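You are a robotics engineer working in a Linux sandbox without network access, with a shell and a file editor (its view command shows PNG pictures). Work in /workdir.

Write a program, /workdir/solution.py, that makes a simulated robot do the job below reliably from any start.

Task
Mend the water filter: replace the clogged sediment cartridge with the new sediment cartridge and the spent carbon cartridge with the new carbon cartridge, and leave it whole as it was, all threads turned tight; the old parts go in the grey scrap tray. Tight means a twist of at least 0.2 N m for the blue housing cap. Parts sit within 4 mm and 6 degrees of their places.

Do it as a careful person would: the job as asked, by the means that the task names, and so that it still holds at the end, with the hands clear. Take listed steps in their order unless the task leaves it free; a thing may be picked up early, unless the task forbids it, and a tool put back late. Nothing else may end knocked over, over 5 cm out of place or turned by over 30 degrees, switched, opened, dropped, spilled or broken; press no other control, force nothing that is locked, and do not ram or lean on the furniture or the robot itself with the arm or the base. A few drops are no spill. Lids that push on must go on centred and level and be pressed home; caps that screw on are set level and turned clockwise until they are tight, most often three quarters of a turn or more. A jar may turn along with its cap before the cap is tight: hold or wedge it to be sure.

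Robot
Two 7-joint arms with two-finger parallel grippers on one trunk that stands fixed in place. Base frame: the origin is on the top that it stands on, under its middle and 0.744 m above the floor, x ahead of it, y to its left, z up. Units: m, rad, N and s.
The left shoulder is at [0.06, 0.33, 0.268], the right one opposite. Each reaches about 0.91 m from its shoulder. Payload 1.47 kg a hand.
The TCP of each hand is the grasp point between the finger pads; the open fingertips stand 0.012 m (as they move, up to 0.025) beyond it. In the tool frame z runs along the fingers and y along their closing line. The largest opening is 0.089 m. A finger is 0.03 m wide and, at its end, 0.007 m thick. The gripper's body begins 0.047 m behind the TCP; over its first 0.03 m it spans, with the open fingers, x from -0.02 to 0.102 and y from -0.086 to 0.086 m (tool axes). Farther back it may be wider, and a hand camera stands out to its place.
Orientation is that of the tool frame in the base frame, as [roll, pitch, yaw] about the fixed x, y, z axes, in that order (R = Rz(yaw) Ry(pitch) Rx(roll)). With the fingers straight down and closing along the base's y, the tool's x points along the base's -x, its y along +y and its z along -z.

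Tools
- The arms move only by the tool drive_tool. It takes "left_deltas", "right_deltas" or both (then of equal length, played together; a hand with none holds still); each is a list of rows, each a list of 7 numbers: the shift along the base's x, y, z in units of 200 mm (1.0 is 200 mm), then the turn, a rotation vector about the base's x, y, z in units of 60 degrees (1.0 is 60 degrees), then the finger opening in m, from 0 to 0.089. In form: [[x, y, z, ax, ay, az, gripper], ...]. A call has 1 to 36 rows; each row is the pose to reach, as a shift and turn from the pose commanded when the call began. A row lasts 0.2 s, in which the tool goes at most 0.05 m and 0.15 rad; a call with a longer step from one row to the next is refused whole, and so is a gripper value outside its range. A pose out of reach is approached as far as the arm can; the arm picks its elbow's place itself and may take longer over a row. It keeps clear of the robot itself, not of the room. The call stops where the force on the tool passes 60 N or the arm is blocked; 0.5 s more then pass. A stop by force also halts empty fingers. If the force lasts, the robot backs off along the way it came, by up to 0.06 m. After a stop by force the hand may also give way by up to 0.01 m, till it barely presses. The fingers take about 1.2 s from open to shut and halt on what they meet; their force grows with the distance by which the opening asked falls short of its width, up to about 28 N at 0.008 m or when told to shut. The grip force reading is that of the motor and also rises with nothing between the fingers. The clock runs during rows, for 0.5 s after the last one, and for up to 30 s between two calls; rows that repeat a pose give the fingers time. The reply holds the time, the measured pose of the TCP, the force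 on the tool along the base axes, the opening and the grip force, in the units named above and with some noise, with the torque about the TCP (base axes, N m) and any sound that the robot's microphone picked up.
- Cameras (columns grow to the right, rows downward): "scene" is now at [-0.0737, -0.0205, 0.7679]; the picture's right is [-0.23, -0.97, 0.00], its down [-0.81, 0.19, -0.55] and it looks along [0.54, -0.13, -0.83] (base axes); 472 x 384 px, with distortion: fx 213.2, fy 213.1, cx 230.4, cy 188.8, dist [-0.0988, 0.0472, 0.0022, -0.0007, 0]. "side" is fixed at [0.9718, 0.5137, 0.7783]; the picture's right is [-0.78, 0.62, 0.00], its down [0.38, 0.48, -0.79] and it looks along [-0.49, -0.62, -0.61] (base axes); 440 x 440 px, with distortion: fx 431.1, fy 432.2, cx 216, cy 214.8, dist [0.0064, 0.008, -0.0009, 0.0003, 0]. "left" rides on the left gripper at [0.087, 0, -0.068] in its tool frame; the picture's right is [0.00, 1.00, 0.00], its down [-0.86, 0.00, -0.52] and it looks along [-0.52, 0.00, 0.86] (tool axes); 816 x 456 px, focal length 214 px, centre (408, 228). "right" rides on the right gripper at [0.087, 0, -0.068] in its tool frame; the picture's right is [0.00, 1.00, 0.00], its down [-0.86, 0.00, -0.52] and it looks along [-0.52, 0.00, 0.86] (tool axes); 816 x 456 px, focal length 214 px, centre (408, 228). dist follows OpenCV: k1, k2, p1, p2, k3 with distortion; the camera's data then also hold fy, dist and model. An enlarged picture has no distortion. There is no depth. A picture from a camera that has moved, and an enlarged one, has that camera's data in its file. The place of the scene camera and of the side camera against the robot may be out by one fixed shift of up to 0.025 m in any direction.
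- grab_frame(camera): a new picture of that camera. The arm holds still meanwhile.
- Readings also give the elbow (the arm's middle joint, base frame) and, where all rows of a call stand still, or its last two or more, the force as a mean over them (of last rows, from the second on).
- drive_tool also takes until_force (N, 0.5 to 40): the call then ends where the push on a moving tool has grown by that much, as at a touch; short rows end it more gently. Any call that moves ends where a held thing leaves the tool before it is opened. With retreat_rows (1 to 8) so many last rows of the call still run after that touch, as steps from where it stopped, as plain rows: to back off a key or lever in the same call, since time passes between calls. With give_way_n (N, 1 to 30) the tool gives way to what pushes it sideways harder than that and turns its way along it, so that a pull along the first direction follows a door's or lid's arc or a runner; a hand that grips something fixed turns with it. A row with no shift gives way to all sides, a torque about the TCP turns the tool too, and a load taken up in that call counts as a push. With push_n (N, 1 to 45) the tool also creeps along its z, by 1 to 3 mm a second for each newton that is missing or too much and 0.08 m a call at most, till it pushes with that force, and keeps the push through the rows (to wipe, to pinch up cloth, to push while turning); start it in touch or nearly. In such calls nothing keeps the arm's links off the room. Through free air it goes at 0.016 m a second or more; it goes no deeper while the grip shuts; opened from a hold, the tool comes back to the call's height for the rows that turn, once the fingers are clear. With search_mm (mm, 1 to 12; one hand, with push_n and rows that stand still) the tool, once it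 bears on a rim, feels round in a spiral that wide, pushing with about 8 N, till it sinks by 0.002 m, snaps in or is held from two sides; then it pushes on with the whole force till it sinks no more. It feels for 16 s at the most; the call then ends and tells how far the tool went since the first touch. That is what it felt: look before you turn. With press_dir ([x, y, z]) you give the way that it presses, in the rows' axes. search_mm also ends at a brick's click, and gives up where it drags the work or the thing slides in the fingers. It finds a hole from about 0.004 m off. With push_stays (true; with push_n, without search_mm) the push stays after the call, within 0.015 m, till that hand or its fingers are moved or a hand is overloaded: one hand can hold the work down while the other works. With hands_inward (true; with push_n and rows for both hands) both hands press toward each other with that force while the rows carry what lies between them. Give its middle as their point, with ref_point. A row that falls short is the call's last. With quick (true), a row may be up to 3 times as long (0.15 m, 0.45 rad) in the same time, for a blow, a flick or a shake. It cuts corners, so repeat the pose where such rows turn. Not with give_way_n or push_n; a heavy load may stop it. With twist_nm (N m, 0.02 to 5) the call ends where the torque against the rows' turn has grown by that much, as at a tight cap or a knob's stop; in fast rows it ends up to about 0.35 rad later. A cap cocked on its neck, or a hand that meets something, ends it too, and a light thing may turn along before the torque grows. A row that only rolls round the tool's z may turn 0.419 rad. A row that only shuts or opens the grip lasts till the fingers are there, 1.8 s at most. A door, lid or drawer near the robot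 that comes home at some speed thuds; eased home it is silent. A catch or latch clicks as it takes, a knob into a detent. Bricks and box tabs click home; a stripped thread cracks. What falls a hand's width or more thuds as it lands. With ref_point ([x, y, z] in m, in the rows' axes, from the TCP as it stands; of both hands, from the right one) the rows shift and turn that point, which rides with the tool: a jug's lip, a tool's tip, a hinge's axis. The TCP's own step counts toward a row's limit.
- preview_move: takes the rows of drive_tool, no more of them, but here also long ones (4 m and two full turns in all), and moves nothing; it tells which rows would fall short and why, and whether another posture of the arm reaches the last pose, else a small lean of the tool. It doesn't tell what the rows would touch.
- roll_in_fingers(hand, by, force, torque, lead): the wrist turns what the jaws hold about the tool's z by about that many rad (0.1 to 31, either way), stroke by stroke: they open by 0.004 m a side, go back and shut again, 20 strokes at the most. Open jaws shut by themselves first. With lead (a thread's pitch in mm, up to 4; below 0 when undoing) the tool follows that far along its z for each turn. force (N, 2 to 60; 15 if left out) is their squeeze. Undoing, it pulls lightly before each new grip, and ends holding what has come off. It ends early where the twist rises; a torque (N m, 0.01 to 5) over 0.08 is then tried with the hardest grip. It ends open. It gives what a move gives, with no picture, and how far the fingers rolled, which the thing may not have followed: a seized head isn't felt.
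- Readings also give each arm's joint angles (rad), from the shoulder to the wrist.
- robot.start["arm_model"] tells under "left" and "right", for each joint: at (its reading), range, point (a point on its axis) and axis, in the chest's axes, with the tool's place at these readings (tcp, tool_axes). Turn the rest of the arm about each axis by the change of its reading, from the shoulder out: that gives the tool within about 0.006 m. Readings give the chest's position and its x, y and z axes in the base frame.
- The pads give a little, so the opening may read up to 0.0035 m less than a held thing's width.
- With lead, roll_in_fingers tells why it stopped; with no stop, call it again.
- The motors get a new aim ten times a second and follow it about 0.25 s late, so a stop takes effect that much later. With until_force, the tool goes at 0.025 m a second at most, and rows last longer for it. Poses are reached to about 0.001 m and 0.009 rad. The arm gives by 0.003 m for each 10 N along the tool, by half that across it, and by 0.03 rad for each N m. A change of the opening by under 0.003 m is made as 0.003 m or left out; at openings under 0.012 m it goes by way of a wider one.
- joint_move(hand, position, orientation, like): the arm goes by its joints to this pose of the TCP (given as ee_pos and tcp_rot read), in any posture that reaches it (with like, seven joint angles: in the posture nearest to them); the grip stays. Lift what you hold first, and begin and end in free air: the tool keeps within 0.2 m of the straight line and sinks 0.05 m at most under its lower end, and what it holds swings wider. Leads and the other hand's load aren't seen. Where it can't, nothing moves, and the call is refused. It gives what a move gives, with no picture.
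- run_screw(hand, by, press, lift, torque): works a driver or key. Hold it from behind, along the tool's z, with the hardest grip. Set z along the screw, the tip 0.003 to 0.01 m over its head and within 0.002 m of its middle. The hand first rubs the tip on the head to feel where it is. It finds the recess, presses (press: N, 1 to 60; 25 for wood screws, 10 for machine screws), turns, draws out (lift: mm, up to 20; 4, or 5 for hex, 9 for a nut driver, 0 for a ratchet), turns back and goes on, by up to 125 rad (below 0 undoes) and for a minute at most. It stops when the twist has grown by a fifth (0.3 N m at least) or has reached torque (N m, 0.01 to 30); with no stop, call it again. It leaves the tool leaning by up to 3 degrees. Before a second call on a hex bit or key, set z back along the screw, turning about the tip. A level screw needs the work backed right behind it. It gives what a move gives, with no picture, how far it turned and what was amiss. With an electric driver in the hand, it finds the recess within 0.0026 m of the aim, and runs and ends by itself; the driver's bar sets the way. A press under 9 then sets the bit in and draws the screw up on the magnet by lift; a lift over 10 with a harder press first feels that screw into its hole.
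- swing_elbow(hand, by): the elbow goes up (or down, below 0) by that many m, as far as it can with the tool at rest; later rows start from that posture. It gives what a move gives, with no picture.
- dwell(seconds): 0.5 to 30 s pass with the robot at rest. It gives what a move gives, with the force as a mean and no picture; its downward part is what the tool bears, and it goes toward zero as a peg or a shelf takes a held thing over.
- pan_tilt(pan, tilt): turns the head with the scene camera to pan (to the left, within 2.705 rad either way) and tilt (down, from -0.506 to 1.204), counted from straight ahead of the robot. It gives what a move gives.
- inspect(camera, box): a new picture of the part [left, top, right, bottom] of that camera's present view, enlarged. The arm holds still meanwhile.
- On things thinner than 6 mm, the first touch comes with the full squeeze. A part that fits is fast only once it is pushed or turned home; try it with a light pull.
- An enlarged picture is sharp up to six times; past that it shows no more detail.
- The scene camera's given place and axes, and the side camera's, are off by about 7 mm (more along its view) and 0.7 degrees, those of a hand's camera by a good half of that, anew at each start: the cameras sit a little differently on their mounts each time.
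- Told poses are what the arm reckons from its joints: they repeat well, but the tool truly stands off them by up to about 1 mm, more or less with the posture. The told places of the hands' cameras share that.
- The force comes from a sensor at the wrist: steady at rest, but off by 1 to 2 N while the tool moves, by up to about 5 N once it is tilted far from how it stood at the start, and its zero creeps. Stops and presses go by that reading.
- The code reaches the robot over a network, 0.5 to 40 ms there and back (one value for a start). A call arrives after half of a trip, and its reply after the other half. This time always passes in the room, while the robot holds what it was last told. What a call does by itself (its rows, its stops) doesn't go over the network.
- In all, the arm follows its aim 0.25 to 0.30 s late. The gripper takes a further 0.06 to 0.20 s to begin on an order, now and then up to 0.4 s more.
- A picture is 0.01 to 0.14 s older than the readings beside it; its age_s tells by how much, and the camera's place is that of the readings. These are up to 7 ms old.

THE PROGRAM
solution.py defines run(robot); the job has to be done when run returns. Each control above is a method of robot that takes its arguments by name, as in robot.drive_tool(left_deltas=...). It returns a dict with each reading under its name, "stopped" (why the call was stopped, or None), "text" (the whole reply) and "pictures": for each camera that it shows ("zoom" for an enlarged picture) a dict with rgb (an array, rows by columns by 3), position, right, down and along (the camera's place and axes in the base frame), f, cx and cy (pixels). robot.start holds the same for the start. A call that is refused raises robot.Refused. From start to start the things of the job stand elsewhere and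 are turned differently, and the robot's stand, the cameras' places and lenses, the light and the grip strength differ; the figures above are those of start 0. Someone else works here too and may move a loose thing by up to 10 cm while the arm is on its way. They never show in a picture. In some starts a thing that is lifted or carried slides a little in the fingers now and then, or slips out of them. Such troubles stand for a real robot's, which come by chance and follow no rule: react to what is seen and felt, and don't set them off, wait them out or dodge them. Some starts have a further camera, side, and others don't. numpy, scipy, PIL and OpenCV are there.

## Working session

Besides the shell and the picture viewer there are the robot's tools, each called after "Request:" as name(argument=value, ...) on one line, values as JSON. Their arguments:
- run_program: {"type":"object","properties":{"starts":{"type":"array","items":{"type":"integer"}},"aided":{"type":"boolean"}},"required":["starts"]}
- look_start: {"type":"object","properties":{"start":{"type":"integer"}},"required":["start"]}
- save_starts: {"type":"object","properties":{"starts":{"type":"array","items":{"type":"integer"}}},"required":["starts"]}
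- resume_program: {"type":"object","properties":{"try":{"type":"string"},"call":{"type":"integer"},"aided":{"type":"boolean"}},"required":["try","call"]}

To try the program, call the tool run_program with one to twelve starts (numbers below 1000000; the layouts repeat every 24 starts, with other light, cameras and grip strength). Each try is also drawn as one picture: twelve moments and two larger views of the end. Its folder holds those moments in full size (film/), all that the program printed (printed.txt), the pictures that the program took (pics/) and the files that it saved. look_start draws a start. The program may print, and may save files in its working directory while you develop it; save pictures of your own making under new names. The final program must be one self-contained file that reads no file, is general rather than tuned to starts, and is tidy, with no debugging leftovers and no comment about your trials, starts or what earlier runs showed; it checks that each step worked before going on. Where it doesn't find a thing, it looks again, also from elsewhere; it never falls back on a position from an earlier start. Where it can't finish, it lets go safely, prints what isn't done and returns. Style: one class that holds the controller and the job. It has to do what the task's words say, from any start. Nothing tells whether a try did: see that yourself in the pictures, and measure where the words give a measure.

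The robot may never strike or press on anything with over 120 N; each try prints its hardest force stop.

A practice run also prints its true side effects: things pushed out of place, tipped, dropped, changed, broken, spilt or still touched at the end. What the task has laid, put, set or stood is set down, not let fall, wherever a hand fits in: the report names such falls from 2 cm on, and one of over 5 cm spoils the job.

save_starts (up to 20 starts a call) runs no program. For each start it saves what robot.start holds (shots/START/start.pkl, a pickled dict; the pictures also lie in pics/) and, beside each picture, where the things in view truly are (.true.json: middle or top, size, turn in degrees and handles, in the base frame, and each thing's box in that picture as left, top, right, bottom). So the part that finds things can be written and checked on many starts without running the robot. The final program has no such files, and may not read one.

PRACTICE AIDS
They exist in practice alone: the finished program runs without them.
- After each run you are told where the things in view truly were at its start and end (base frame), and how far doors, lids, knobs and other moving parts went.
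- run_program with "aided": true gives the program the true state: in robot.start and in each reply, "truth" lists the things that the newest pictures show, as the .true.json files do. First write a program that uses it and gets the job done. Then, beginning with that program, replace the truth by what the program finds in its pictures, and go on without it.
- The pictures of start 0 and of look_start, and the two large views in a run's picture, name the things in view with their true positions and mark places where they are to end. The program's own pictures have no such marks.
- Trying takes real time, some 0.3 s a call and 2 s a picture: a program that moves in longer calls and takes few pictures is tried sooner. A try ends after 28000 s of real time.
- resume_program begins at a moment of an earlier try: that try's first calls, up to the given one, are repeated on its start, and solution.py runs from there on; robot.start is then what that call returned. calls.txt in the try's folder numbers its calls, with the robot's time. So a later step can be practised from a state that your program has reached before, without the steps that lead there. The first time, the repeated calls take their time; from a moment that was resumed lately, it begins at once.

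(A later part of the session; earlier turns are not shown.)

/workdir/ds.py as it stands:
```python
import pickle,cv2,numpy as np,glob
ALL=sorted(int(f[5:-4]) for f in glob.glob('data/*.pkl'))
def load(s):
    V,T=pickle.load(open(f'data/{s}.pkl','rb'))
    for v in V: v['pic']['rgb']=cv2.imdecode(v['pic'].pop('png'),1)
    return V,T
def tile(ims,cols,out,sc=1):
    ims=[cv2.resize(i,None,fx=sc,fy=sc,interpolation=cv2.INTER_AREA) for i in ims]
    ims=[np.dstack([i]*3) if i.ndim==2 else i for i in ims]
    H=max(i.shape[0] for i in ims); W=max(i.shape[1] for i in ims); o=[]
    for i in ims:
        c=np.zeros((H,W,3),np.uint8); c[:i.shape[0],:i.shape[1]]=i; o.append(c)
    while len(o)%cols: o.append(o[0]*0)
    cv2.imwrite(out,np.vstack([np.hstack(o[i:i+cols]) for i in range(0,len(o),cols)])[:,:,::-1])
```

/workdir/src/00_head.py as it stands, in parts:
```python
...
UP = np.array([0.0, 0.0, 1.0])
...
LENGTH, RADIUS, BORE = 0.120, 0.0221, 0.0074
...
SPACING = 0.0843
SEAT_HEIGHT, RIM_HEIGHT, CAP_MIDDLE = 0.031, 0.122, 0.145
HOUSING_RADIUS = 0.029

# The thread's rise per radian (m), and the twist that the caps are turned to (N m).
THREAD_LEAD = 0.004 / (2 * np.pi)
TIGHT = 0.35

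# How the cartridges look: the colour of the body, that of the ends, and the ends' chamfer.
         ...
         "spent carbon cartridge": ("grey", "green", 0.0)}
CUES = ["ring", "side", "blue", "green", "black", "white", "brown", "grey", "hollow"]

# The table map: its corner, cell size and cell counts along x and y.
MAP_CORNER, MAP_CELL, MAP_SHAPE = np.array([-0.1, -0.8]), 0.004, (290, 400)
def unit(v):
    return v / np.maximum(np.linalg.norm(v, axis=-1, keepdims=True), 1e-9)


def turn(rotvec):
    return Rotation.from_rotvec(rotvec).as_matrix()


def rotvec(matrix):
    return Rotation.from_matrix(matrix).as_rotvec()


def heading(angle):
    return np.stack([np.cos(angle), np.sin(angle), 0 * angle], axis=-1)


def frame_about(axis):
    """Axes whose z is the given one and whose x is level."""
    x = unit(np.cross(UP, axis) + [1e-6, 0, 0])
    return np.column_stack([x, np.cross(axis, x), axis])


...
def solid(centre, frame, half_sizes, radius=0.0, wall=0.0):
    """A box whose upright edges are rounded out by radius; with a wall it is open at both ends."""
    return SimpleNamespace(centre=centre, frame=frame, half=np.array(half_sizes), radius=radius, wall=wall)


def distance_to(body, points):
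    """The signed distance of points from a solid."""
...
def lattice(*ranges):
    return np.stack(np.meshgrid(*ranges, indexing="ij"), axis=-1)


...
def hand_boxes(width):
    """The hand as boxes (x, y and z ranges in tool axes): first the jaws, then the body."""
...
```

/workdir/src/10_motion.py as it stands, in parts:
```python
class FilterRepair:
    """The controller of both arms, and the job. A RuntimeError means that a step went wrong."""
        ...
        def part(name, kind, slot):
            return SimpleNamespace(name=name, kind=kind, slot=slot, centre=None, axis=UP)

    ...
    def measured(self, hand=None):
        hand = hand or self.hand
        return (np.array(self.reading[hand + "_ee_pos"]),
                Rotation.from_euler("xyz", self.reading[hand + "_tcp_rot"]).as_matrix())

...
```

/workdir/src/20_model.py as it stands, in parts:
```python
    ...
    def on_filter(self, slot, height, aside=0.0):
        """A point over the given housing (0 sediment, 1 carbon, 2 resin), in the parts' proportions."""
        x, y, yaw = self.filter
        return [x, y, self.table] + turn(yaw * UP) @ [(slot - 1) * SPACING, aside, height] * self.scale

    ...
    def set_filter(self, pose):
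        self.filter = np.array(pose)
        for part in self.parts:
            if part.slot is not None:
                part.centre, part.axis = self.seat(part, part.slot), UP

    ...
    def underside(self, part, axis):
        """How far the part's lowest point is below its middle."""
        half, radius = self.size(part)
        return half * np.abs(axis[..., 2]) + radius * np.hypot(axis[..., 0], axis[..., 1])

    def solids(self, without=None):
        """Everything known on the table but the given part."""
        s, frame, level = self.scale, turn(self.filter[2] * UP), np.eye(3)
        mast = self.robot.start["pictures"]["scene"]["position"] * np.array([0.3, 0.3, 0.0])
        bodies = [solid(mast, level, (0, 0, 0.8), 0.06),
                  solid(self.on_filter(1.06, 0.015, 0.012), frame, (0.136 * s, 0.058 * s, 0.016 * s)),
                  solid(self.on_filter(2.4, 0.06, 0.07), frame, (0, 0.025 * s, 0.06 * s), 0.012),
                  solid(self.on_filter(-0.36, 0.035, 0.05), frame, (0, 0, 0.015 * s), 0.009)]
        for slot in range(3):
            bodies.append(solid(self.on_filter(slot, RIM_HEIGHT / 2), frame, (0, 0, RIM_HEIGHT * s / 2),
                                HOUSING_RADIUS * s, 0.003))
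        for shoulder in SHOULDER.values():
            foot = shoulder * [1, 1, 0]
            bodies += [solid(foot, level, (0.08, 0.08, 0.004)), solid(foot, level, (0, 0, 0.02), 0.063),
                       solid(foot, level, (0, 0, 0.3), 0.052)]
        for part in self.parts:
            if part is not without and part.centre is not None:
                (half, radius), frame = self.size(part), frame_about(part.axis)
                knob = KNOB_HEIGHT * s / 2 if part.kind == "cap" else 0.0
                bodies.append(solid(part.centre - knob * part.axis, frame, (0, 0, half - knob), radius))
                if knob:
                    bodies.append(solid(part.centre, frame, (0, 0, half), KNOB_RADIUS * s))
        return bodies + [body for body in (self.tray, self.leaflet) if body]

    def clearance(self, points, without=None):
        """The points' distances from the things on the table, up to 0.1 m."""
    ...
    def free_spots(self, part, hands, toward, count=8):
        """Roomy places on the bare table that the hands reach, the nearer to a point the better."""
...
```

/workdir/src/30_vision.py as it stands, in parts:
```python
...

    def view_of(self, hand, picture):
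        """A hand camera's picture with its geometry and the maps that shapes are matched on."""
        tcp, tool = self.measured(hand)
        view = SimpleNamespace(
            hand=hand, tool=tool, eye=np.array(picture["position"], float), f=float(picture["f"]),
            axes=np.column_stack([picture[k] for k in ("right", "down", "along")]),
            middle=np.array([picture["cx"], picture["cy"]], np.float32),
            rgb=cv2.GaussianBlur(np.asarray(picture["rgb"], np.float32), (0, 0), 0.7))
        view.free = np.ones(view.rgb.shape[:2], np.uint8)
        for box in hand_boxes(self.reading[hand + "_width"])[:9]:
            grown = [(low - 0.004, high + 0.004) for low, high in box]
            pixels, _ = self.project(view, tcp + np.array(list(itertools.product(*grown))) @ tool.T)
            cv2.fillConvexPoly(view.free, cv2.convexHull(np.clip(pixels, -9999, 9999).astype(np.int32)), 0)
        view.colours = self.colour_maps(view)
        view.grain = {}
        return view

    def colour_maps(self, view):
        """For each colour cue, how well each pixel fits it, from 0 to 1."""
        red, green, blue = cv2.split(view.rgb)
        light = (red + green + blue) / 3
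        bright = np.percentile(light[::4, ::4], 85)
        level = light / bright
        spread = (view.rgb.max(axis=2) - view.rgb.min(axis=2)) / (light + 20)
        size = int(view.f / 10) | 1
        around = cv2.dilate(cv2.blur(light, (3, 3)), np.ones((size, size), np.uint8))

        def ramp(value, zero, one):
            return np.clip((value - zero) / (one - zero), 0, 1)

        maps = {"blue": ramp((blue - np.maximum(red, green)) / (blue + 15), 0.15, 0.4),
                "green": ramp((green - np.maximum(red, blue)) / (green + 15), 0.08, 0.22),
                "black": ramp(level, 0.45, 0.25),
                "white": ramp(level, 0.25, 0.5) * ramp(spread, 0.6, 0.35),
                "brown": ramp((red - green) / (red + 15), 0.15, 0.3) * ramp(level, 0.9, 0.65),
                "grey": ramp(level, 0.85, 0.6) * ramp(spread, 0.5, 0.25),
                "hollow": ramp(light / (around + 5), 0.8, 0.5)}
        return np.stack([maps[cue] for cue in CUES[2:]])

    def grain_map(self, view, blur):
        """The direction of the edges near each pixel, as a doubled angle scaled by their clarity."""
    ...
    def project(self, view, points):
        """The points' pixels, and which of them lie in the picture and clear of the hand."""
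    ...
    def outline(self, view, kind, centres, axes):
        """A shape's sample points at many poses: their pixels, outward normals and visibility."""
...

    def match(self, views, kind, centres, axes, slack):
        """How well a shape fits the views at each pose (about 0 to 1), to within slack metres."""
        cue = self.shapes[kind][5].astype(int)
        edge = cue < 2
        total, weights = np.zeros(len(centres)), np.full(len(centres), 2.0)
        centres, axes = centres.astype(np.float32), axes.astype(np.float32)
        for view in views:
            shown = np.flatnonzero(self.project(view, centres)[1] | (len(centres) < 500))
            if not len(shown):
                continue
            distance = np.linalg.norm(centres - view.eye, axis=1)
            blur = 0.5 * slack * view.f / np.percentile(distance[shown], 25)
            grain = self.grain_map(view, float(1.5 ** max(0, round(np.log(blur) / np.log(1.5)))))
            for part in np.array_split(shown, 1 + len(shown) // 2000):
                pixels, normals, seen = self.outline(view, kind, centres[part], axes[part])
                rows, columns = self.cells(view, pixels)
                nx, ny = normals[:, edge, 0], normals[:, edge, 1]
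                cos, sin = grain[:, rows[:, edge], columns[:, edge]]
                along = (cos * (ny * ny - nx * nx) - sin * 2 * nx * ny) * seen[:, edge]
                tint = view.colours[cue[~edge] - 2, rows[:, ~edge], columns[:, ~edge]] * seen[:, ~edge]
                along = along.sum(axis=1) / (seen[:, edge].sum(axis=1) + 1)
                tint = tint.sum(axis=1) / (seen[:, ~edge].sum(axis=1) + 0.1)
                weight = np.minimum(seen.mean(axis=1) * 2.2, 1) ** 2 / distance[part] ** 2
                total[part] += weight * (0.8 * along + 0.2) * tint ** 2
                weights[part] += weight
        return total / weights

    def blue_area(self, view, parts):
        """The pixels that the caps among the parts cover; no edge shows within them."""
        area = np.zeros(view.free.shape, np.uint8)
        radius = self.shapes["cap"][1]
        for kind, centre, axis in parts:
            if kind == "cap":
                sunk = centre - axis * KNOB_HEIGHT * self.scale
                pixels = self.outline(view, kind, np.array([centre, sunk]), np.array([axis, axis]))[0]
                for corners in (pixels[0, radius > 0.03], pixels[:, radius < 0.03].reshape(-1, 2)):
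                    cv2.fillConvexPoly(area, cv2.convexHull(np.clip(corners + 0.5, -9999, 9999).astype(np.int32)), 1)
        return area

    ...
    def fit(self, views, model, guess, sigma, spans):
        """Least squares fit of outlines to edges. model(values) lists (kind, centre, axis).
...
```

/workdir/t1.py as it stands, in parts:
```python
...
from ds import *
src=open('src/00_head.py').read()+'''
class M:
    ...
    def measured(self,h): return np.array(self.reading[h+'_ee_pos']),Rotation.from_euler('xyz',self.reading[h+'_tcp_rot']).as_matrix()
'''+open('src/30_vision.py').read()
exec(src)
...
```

View /workdir/v/a.png

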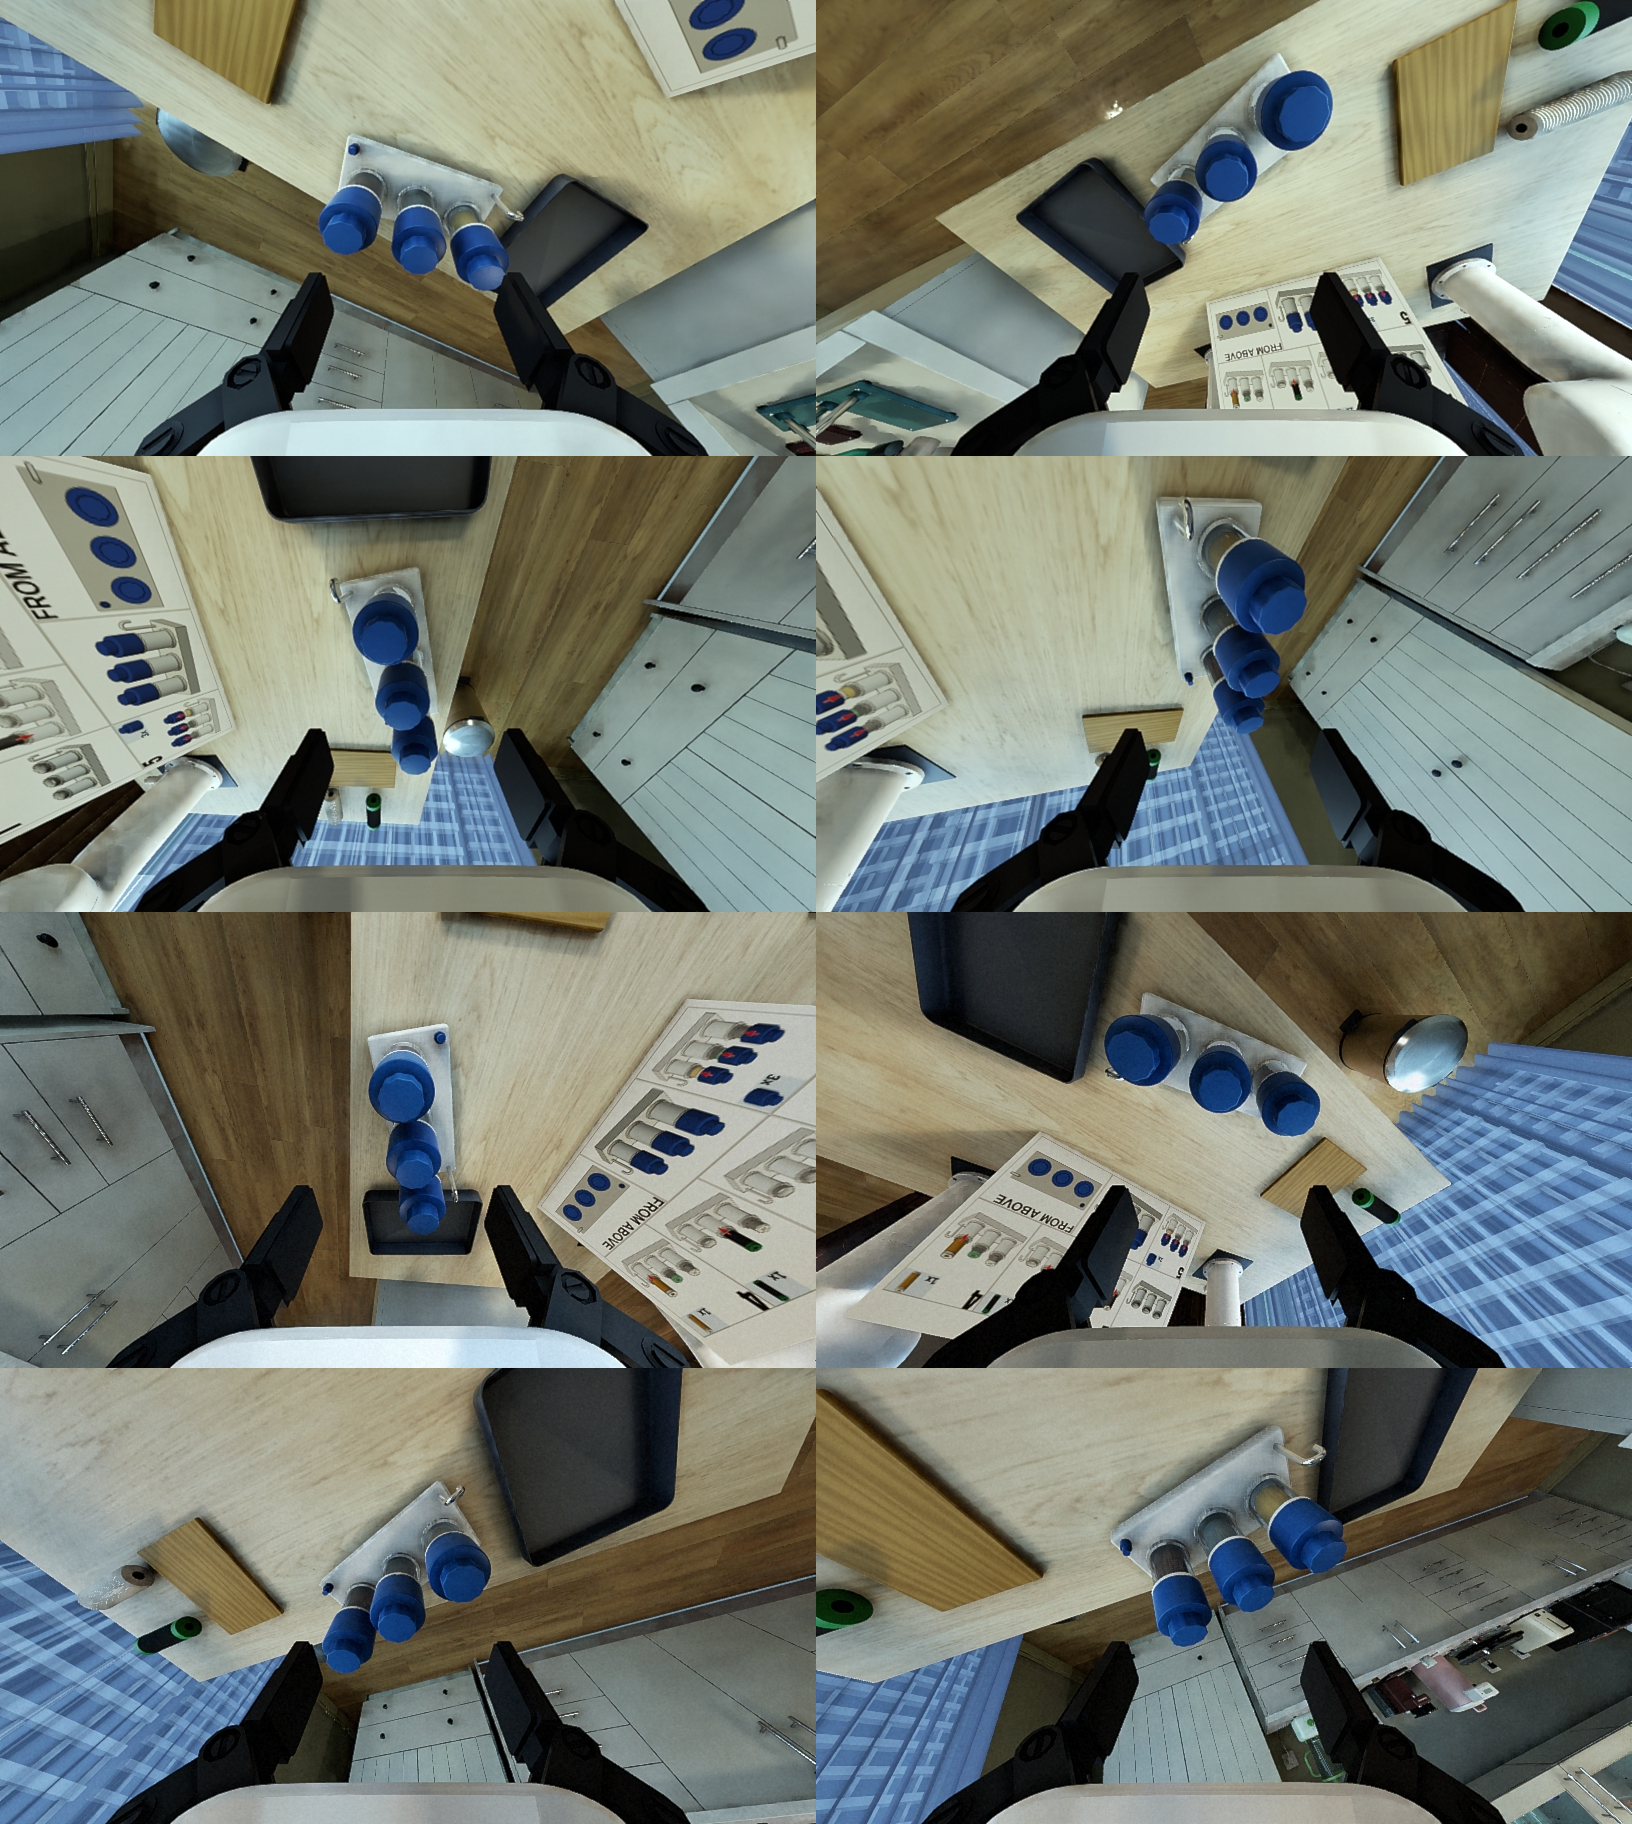

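```bash
cd /workdir && python3 - <<'E'
s=open('src/30_vision.py').read()
a=s.index('    def view_of'); b=s.index('    def colour_maps')
s=s[:a]+'''    def snapshot(self):
        return self.view_of(self.hand, self.robot.grab_frame(camera=self.hand)["pictures"][self.hand])

    def view_of(self, hand, picture):
        """A hand camera's picture with its geometry and the maps that shapes are matched on."""
        tcp, tool = self.measured(hand)
        view = SimpleNamespace(
            hand=hand, tool=tool, eye=np.array(picture["position"], float), f=float(picture["f"]),
            axes=np.column_stack([picture[k] for k in ("right", "down", "along")]),
            middle=np.array([picture["cx"], picture["cy"]], np.float32),
            rgb=cv2.GaussianBlur(np.asarray(picture["rgb"], np.float32), (0, 0), 0.7))
        view.free = np.ones(view.rgb.shape[:2], np.uint8)
        for box in hand_boxes(self.reading[hand + "_width"])[:9]:
            grown = [(low - 0.004, high + 0.004) for low, high in box]
            view = self.hiding(view, tcp + np.array(list(itertools.product(*grown))) @ tool.T)
        view.colours = self.colour_maps(view)
        view.grain = {}
        return view

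    def hiding(self, view, points):
        """The same view without the pixels that the points enclose."""
        hull = cv2.convexHull(np.clip(self.project(view, points)[0], -9999, 9999).astype(np.int32))
        return SimpleNamespace(**{**vars(view), "free": cv2.fillConvexPoly(view.free.copy(), hull, 0)})

'''+s[b:]
a=s.index('    def match'); b=s.index('    def blue_area')
s=s[:a]+'''    def match(self, views, kind, centres, axes, slack):
        """How well a shape fits the views at each pose (about 0 to 1), to within slack metres."""
        cue = self.shapes[kind][5].astype(int)
        edge, cues = cue < 2, np.unique(cue)
        member = (cue[:, None] == cues).astype(np.float32)
        weights = np.full((len(centres), len(cues)), 4.0)
        totals = 0.2 * weights
        centres, axes = centres.astype(np.float32), np.broadcast_to(axes, centres.shape).astype(np.float32)
        for view in views:
            shown = np.flatnonzero(self.project(view, centres)[1] | (len(centres) < 3000))
            if not len(shown):
                continue
            distance = np.maximum(np.linalg.norm(centres - view.eye, axis=1), 0.1)
            blur = 0.5 * slack * view.f / np.percentile(distance[shown], 25)
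            grain = self.grain_map(view, float(1.5 ** max(0, round(np.log(blur) / np.log(1.5)))))
            for some in np.array_split(shown, 1 + len(shown) // 2000):
                pixels, normals, seen = self.outline(view, kind, centres[some], axes[some])
                rows, columns = self.cells(view, pixels)
                nx, ny = normals[:, edge, 0], normals[:, edge, 1]
                cos, sin = grain[:, rows[:, edge], columns[:, edge]]
                fits = np.empty(seen.shape, np.float32)
                fits[:, edge] = cos * (ny * ny - nx * nx) - sin * 2 * nx * ny
                fits[:, ~edge] = view.colours[cue[~edge] - 2, rows[:, ~edge], columns[:, ~edge]]
                totals[some] += (fits * seen) @ member / distance[some, None] ** 2
                weights[some] += seen @ member / distance[some, None] ** 2
        floor, power = np.array([CUE_WEIGHTS.get(CUES[i], (0.0, 1.0)) for i in cues]).T
        return np.prod((floor + (1 - floor) * np.maximum(totals / weights, 0)) ** power, axis=1)

'''+s[b:]
open('src/30_vision.py','w').write(s)
s=open('src/00_head.py').read()
s=s.replace('''CUES = [''','''
# What a shape is recognised by: two kinds of edges, then colours. A shape's score is the product
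# of its cues' scores; those listed with a floor and a power count for less than the others.
CUES = [''').replace('''"grey", "hollow"]
''','''"grey", "hollow"]
CUE_WEIGHTS = {"ring": (0.1, 0.8), "side": (0.1, 0.5), "hollow": (0.1, 0.5)}
''')
open('src/00_head.py','w').write(s)
E
cat > src/40_find.py <<'E'
    # ------------------------------------------------------------------ finding things in pictures

    def map_points(self, height):
        cells = lattice(*map(np.arange, MAP_SHAPE))
        return np.dstack([MAP_CORNER + cells * MAP_CELL, np.full(MAP_SHAPE, self.table + height)])

    def from_above(self, views, feature, height):
        """A map of a feature of the pictures at a height over the table: the views' median, or NaN."""
        points, layers = self.map_points(height).astype(np.float32), []
        for view in views:
            pixels, seen = self.project(view, points)
            seen &= np.linalg.norm((points - view.eye)[..., :2], axis=2) < 0.65
            layers.append(np.where(seen, cv2.remap(feature(view.rgb), pixels, None, cv2.INTER_LINEAR), np.nan))
        with warnings.catch_warnings():
            warnings.simplefilter("ignore", RuntimeWarning)
            return np.nanmedian(layers, axis=0).astype(np.float32)

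    def box_around(self, mask, height, wall=0.0):
        """The smallest box standing on the table that covers the marked cells of the map."""
        middle, sizes, angle = cv2.minAreaRect(np.argwhere(mask).astype(np.float32))
        return solid(np.append(MAP_CORNER + np.array(middle) * MAP_CELL, self.table + height / 2),
                     turn(np.radians(angle) * UP), np.append((np.array(sizes) + 1) * MAP_CELL, height) / 2, wall=wall)

    def find_row(self, views, caps, xs, ys, yaws):
        """The filter's pose, out of those given, at which these caps fit best; and their score."""
        step = xs[1] - xs[0]
        centres = lattice(xs, ys, [self.table + CAP_MIDDLE * self.scale]).reshape(-1, 3)
        score = self.match(views, "cap", centres, UP, 0.012).reshape(len(xs), len(ys)).astype(np.float32)
        best = (None, -1.0)
        for yaw in yaws:
            shifts = [(1 - cap.slot) * heading(yaw) * SPACING * self.scale / step for cap in caps]
            each = [cv2.warpAffine(score, np.float32([[1, 0, y], [0, 1, x]]), score.shape[::-1]) for x, y, _ in shifts]
            joint = (np.mean(each, axis=0) + np.min(each, axis=0)) / 2
            if joint.max() > best[1]:
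                best = np.append(centres[np.argmax(joint), :2], yaw), joint.max()
        return best

    def calibrate(self, views):
        """Finds the filter, and from its caps the scale, the table's height and the cameras' mounts."""
        pose, score = self.find_row(views, self.caps, np.arange(0.1, 0.95, 0.008), np.arange(-0.6, 0.6, 0.008),
                                    np.arange(0, np.pi, 0.05))

        def model(values):
            self.filter, self.table, self.scale = values[:3], values[3], float(values[4])
            self.mount = {"left": values[7:13], "right": values[13:]}
            return [("cap", self.on_filter(slot, CAP_MIDDLE + rise), UP) for slot, rise in enumerate([*values[5:7], 0])]

        sigma = np.array([0.02, 0.02, 0.1, 0.01, 0.05, 0.003, 0.003] + ([0.004] * 3 + [0.008] * 3) * 2)
        guess = np.concatenate([pose, [self.table, self.scale], np.zeros(14)])
        values, quality = self.fit(views, model, guess, sigma, (0.016, 0.012, 0.008, 0.004, 0.003))
        model(values if quality > 0.45 else guess)
        return score > 0.05 and quality > 0.45

    def orient_filter(self, views):
        """Tells the sediment end, with its blue inlet and brown cartridge, from the yellow resin end."""
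        evidence = []
        for _ in range(2):
            self.set_filter(self.filter + [0, 0, np.pi])
            inlet, yellow = [0.0], [0.0]
            for view in views:
                wall = self.on_filter(0, 0.055)
                wall += RADIUS * unit((view.eye - wall) * [1, 1, 0])
                pixels, seen = self.project(view, np.array([self.on_filter(*INLET), wall]))
                rows, columns = self.cells(view, pixels)
                seen &= self.blue_area(view, [("cap", cap.centre, UP) for cap in self.caps])[rows, columns] == 0
                _, green, blue = view.rgb[rows[1], columns[1]]
                inlet += [view.colours[0, rows[0], columns[0]]] * int(seen[0])
                yellow += [(2 * green - blue) / 100] * int(seen[1])
            evidence.append(np.mean(inlet) - np.median(yellow))
        if evidence[0] > evidence[1]:
            self.set_filter(self.filter + [0, 0, np.pi])
        return evidence

    def find_tray(self, views):
        """The tray is a dark rectangle with the bright table all around it."""
        light = self.from_above(views, lambda rgb: rgb.max(axis=2) / np.float32(np.percentile(rgb, 90)), 0.03)
        bright = np.nan_to_num(np.clip(light, 0.3, 0.75), nan=0.5)
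        offsets = lattice(*[np.arange(-48, 49) * MAP_CELL] * 2)
        best = (0.15, None, None)
        for yaw in np.arange(0, np.pi, 0.08):
            beyond = np.max(np.abs(offsets @ turn(yaw * UP)[:2, :2]) - TRAY_HALF_SIZES, axis=2)
            ring, rim = (beyond > 0.008) & (beyond < 0.03), (beyond < -0.008) & (beyond > -0.06)
            contrast = cv2.filter2D(bright, -1, ring / ring.sum() - rim / rim.sum())
            if contrast.max() > best[0]:
                best = contrast.max(), self.map_points(0).reshape(-1, 3)[np.argmax(contrast)], yaw
        if best[1] is None:
            return None
        beyond = distance_to(solid(best[1], turn(best[2] * UP), (*TRAY_HALF_SIZES, 1.0)), self.map_points(0))
        return self.box_around(beyond < 0, 0.035, wall=0.008)

    def find_leaflet(self, views):
        """The leaflet is the one large area with fine dark print on pale ground."""
        def print_share(rgb):
            paper = cv2.morphologyEx(rgb, cv2.MORPH_CLOSE, np.ones((7, 7), np.uint8))
            light, ground = rgb.mean(axis=2), paper.mean(axis=2)
            pale = (np.ptp(paper, axis=2) < 0.45 * ground) & (ground > 0.35 * np.percentile(light, 85))
            return cv2.GaussianBlur((pale & (light < 0.85 * ground)).astype(np.float32), (0, 0), 6)

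        points = self.map_points(0.02)
        allowed = (self.clearance(points) > 0.035) & (points[..., 0] > 0.15) & (np.abs(points[..., 1]) < 0.45)
        printed = (np.nan_to_num(self.from_above(views, print_share, 0.01)) > 0.04) & allowed
        dense = cv2.GaussianBlur(printed.astype(np.float32), (0, 0), 7) > 0.5
        count, labels, stats, _ = cv2.connectedComponentsWithStats(dense.astype(np.uint8))
        areas = stats[1:, cv2.CC_STAT_AREA] * MAP_CELL ** 2
        if count < 2 or areas.max() < 0.012:
            return None
        core = np.isin(labels, 1 + np.flatnonzero(areas > max(0.01, 0.3 * areas.max()))).astype(np.uint8)
        return self.box_around(printed & (cv2.dilate(core, np.ones((9, 9), np.uint8)) > 0), LEAFLET_HEIGHT)

    def find_plain(self, views):
        """Each map cell's distance from the nearest edge on the table, such as that of the board."""
        def contrast(rgb):
            return cv2.morphologyEx(np.log(cv2.blur(rgb, (3, 3)) + 20), cv2.MORPH_GRADIENT, np.ones((5, 5))).max(axis=2)

        edges = np.nan_to_num(self.from_above(views, contrast, 0.005), nan=1.0)
        return cv2.distanceTransform((cv2.blur(edges, (3, 3)) < 0.25).astype(np.uint8), cv2.DIST_L2, 3) * MAP_CELL

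    def search(self, views, part, near=None, radius=0.15):
        """Likely poses of a loose part, near a point or anywhere: (score, centre, axis), best first."""
        if near is None:
            places = lattice(np.arange(-0.02, 0.95, 0.012), np.arange(-0.62, 0.62, 0.012), [0.0])
        else:
            places = near * [1, 1, 0] + lattice(*[np.arange(-radius, radius + 0.001, 0.01)] * 2, [0.0])
        places = places.reshape(-1, 3)
        ways = np.vstack([UP, heading(np.arange(10) * np.pi / 10)])
        ways = np.vstack([ways, -ways]) if part.kind == "cap" else ways
        if near is not None:
            ways = np.vstack([ways] + [unit(UP + slope * heading(np.arange(8) * np.pi / 4)) for slope in (0.4, 1.5)])
        axes = np.repeat(ways, len(places), axis=0)
        centres = np.tile(places, (len(ways), 1))
        centres[:, 2] = self.table + 0.005 + self.underside(part, axes)

        def score_at(centres, axes, slack):
            room = np.clip(self.clearance(centres, part) / 0.01 + 1, 0.3, 1)
            return room * self.match(views, part.kind, centres, axes, slack)

        score, seeds = score_at(centres, axes, 0.014), []
        for _ in range(16 if near is None else 8):
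            seeds.append(np.argmax(score))
            alike = np.linalg.norm(centres - centres[seeds[-1]], axis=1) < (0.04 if near is None else 0.02)
            score[alike & (np.abs(axes[:, 2] - axes[seeds[-1], 2]) < 0.3)] = -1
        centres, axes = centres[seeds], axes[seeds]
        for spread in (0.015, 0.012, 0.009, 0.006, 0.004, 0.003, 0.002, 0.001):
            noise = self.random.normal(0, spread, (2, len(seeds), 150, 3))
            noise[:, :, 0] = 0
            centres = (centres[:, None] + noise[0]).reshape(-1, 3)
            axes = unit(axes[:, None] + 17 * noise[1]).reshape(-1, 3)
            lowest = self.table + self.underside(part, axes)
            centres[:, 2] = np.clip(centres[:, 2], lowest - 0.002, lowest + 0.036)
            score = score_at(centres, axes, min(0.003 + spread, 0.014)).reshape(len(seeds), -1)
            best = score.argmax(axis=1) + np.arange(len(seeds)) * score.shape[1]
            centres, axes = centres[best], axes[best]
        return sorted(zip(score.max(axis=1), centres, axes), key=lambda found: -found[0])

    def polish(self, views, part):
        """Fits a loose part's pose to close views, and returns how well it then matches the last one."""
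        frame = frame_about(part.axis)

        def model(values):
            return [(part.kind, values[:3], unit(frame @ np.append(values[3:], 1)))]

        sigma = np.array([0.004, 0.004, 0.004, 0.06, 0.06])
        values, _ = self.fit(views, model, np.append(part.centre, [0, 0]), sigma, (0.005, 0.003, 0.002))
        if model(values)[0][2][2] ** 2 > np.cos(0.1) ** 2:
            frame, sigma[3:] = frame_about(UP * np.sign(part.axis[2])), 1e-5
            values, _ = self.fit(views, model, np.append(values[:3], [0, 0]), sigma, (0.003, 0.002))
        _, part.centre, part.axis = model(values)[0]
        if part.kind != "cap" and part.axis[2] < 0:
            part.axis = -part.axis
        return self.match(views[-1:], part.kind, part.centre[None], part.axis, 0.004)[0]

    def refit_filter(self, views):
        """Updates the filter's pose from the caps that are on it. Tells whether they were seen."""
        caps = [cap for cap in self.caps if cap.slot is not None]
        near = np.arange(-0.24, 0.24, 0.008)
        x, y, yaw = before = self.filter
        found, _ = self.find_row(views, caps, x + near, y + near, yaw + np.arange(-0.7, 0.71, 0.05))

        def model(values):
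            self.filter = values[:3]
            return [("cap", self.on_filter(cap.slot, CAP_MIDDLE + values[3 + cap.slot]), UP) for cap in caps]

        sigma, fits = np.array([0.01, 0.01, 0.1, 0.002, 0.002, 0.001]), []
        for guess, spans in ((before, (0.006, 0.003, 0.002)), (found, (0.012, 0.006, 0.003, 0.002))):
            fits.append(self.fit(views, model, np.append(guess, np.zeros(3)), sigma, spans))
        values, quality = max(fits, key=lambda result: result[1])
        self.set_filter(values[:3] if quality > 0.4 else before)
        return quality > 0.4

E
python3 - <<'E'
import os; os.chdir('/workdir')
s=open('src/00_head.py').read()
s=s.replace('HOUSING_RADIUS = 0.029\n','''HOUSING_RADIUS = 0.029
INLET = (-0.36, 0.04, 0.052)

# The other things on the table (m).
TRAY_HALF_SIZES, LEAFLET_HEIGHT = (0.102, 0.131), 0.275
''')
open('src/00_head.py','w').write(s)
s=open('src/20_model.py').read()
s=s.replace('self.on_filter(-0.36, 0.035, 0.05)','self.on_filter(*INLET)')
open('src/20_model.py','w').write(s)
E
cat > h.py <<'E'
import time,sys,glob,os
from ds import *
np.set_printoptions(linewidth=200,suppress=True)
open('/tmp/sol.py','w').write(''.join(open(f).read() for f in sorted(glob.glob('src/*.py'))))
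sys.path.insert(0,'/tmp')
from sol import *
ST=pickle.load(open('shots/0/start.pkl','rb'))
def mk(): return FilterRepair(SimpleNamespace(start=ST))
def views(m,V,tag,hand=None):
    o=[]
    for v in V:
        if v['tag']==tag and hand in(None,v['hand']):
            m.reading=v['state']; o.append(m.view_of(v['hand'],v['pic']))
    return o
def draw(m,v,parts,z=1):
    im=np.clip(v.rgb*(0.6+0.4*v.free[...,None]),0,255).astype(np.uint8); im=cv2.resize(im,None,fx=z,fy=z,interpolation=cv2.INTER_CUBIC)
    for k,c,a in parts:
        p,n,s=m.outline(v,k,c[None],a[None])
        for q,ok,cue in zip(p[0],s[0],m.shapes[k][5]):
            if ok and cue<2: cv2.circle(im,(int(round((q[0]+.5)*z-.5)),int(round((q[1]+.5)*z-.5))),1,(255,0,0),-1)
    return im
E
cat > t7.py <<'E'
from h import *
ims=[]
for s in ALL:
    V,T=load(s); m=mk(); t=time.time(); vs=views(m,V,'survey')
    ok=m.calibrate(vs); ev=m.orient_filter(vs)
    print(s,ok,'ev',np.round(ev,2),'sed err',np.round((m.old[0].centre-T['clogged sediment cartridge']['centre'])*1e3,1),end=' ')
    m.tray=m.find_tray(vs); m.leaflet=m.find_leaflet(vs); m.plain=m.find_plain(vs)
    print('tray',np.round((m.tray.centre-T['filter scrap']['top'])*1e3)[:2],round((np.degrees(rotvec(m.tray.frame)[2])-T['filter scrap']['yaw']+45)%90-45),'t%.1f'%(time.time()-t))
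    for p in m.new[::-1]:
        t=time.time(); F=m.search(vs,p); tc=np.array(T[p.name]['centre'])
        print('   ',p.name[4:7],' '.join('%.2f(%d)'%(f[0],np.linalg.norm(f[1]-tc)*1e3) for f in F[:5]),'t%.1f'%(time.time()-t),end=' | ')
        cv=views(m,V,p.name[4:7]); t=time.time(); F=m.search(cv,p,tc+[.03,.02,0]); p.centre,p.axis=F[0][1:]
        q=m.polish(cv,p)
        print(' '.join('%.2f(%d)'%(f[0],np.linalg.norm(f[1]-tc)*1e3) for f in [F[0]]+[f for f in F if np.linalg.norm(f[1]-F[0][1])>.015][:1]),'q%.2f'%q,np.round((p.centre-tc)*1e3,1),'tilt %d/%.1f'%(T[p.name]['tilt'],np.degrees(np.arccos(p.axis[2]))),'t%.1f'%(time.time()-t))
    im=np.dstack([np.nan_to_num(m.from_above(vs,lambda r:r[...,k].copy(),0.035)) for k in range(3)])
    c=m.clearance(m.map_points(0.034)); im[np.abs(c)<0.002]=(255,0,0)
    for sp,_ in m.free_spots(m.caps[0],['right'],m.caps[0].centre): cv2.circle(im,tuple(int(v) for v in((sp[:2]-MAP_CORNER)/MAP_CELL)[::-1]),2,(0,0,255),-1)
    ims.append(im[::-1,::-1].astype(np.uint8))
tile(ims,4,'v/a.png',1.1)
E
python3 t7.py
```

```text
0 True ev [-0.91  0.5 ] sed err [ 0.  -0.3 -0.7] tray [-7. -3.] -1 t10.3
    car 0.71(8) 0.71(14) 0.61(12) 0.06(32) 0.05(61) t7.3 | 0.72(3) 0.29(19) q0.57 [-0.8  0.1 -0.5] tilt 0/0.0 t1.0
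    sed 0.39(7) 0.26(530) 0.26(87) 0.24(184) 0.24(345) t6.6 | 0.63(4) 0.52(20) q0.50 [-0.7 -0.8 -0.4] tilt 0/0.0 t1.0
1 True ev [-1.24  0.02] sed err [-0.7 -0.3 -0.9] tray [-3. -5.] 2 t7.7
    car 0.68(2) 0.67(1) 0.66(2) 0.21(19) 0.13(27) t7.6 | 0.77(5) 0.69(10) q0.62 [-0.4 -0.4 -0.8] tilt 0/0.0 t1.0
    sed 0.50(2) 0.49(3) 0.26(419) 0.23(844) 0.22(810) t6.8 | 0.45(20) 0.31(220) q0.26 [ 0.5  2.1 13. ] tilt 90/82.0 t0.9
2 True ev [-0.58  0.36] sed err [-0.1 -0.2  1.9] tray [-5. -4.] 1 t7.7
    car 0.30(3) 0.09(16) 0.04(103) 0.01(57) 0.01(64) t7.4 | 0.41(8) q0.28 [ 0.5 -2.4  2.7] tilt 72/65.5 t1.0
    sed 0.45(2) 0.29(782) 0.29(539) 0.24(951) 0.24(769) t6.5 | 0.51(14) 0.44(31) q0.35 [1.5 0.2 6.8] tilt 90/84.5 t1.0
3 True ev [-0.93  0.6 ] sed err [0.9 0.4 0. ] tray [-4. -3.] 1 t6.9
    car 0.48(1) 0.14(15) 0.09(21) 0.03(46) 0.03(58) t6.9 | 0.74(0) 0.02(69) q0.62 [ 0.3 -0.5 -1.8] tilt 0/0.0 t1.1
    sed 0.26(505) 0.26(489) 0.23(696) 0.21(602) 0.20(698) t6.5 | 0.69(2) 0.21(124) q0.67 [ 0.8 -1.7  0.7] tilt 21/21.5 t1.0
7 True ev [-1.07  0.15] sed err [ 1.6 -0.8  1.3] tray [-3. -6.] 1 t6.7
    car 0.67(3) 0.66(1) 0.02(57) 0.02(56) 0.01(51) t7.1 | 0.63(11) 0.21(35) q0.32 [ 0.2 -0.7 -0.1] tilt 90/89.5 t0.9
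    sed 0.57(2) 0.56(2) 0.32(445) 0.24(323) 0.23(701) t6.2 | 0.61(17) 0.26(118) q0.34 [ 0.9 -2.   1.6] tilt 90/86.4 t0.9
10 True ev [-0.95  0.03] sed err [-0.6 -0.2  0.9] tray [-4.  2.] 2 t6.1
    car 0.22(4) 0.10(10) 0.09(14) 0.07(22) 0.04(803) t7.1 | 0.37(8) 0.34(10) q0.31 [-0.2  1.3  1.8] tilt 61/63.2 t1.0
    sed 0.73(1) 0.31(456) 0.26(685) 0.24(446) 0.23(532) t6.5 | 0.80(2) 0.58(23) q0.74 [ 0.1 -0.5  2.5] tilt 0/0.0 t1.0
11 True ev [-0.77  0.35] sed err [0.7 0.4 2.5] tray [-2. -1.] -2 t7.9
    car 0.64(4) 0.64(3) 0.62(3) 0.02(737) 0.02(709) t7.2 | 0.71(3) q0.64 [ 1.2 -0.8  2.2] tilt 0/0.0 t1.0
    sed 0.68(2) 0.28(598) 0.28(537) 0.27(429) 0.24(460) t6.3 | 0.78(5) 0.39(157) q0.74 [ 0.7 -1.8  1.6] tilt 0/0.0 t1.0
12 True ev [-1.11  0.3 ] sed err [0.3 0.1 0.8] tray [-4. -6.] 2 t7.5
    car 0.72(1) 0.71(0) 0.71(1) 0.08(21) 0.04(54) t7.3 | 0.64(6) 0.36(38) q0.31 [-0.7 -0.3 -2.1] tilt 90/88.7 t0.9
    sed 0.72(1) 0.35(301) 0.35(384) 0.34(400) 0.32(397) t6.3 | 0.71(2) 0.40(191) q0.73 [-0.2 -0.6 -0.6] tilt 0/0.0 t0.9
14 True ev [-0.97  0.33] sed err [1.  0.8 1.7] tray [-8. -0.] 0 t8.0
    car 0.50(3) 0.50(2) 0.49(2) 0.48(3) 0.04(111) t7.3 | 0.39(10) 0.23(27) q0.24 [ 1.5 -0.2  1. ] tilt 90/88.1 t1.0
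    sed 0.68(1) 0.30(657) 0.25(845) 0.23(359) 0.23(476) t6.5 | 0.76(0) 0.55(26) q0.77 [ 1.2 -1.1 -0.5] tilt 0/0.0 t1.0
19 True ev [-0.8   0.38] sed err [ 0.1  0.4 -0.4] tray [-7. -7.] 2 t6.3
    car 0.52(3) 0.52(3) 0.18(10) 0.01(530) 0.01(32) t7.0 | 0.40(6) 0.23(22) q0.25 [ 0.6 -0.4 -1.8] tilt 90/89.0 t0.9
    sed 0.54(2) 0.30(596) 0.29(550) 0.28(857) 0.26(719) t6.1 | 0.63(10) 0.57(25) q0.38 [ 0.5 -0.8  0.4] tilt 90/86.3 t1.0
23 True ev [ 0.34 -1.07] sed err [-0.4 -0.3  1.1] tray [-7. -3.] -1 t7.0
    car 0.70(0) 0.12(26) 0.07(39) 0.07(76) 0.07(47) t7.3 | 0.79(1) 0.46(20) q0.72 [-0.8  0.1 -0.8] tilt 0/0.0 t0.9
    sed 0.46(15) 0.45(15) 0.45(24) 0.33(136) 0.27(89) t6.6 | 0.57(2) 0.41(31) q0.34 [-3.6 -2.  -2.1] tilt 90/86.5 t1.0
63 True ev [-0.93  0.38] sed err [0.3 1.  0.7] tray [-9.  3.] -2 t6.2
    car 0.65(0) 0.12(48) 0.08(44) 0.07(46) 0.07(58) t7.1 | 0.73(1) 0.27(24) q0.58 [-0.2 -0.1 -0.9] tilt 0/0.0 t1.0
    sed 0.41(16) 0.32(60) 0.26(106) 0.23(59) 0.22(159) t6.3 | 0.46(5) 0.29(73) q0.40 [ 1.8 -0.8  0.2] tilt 90/89.3 t1.0
```

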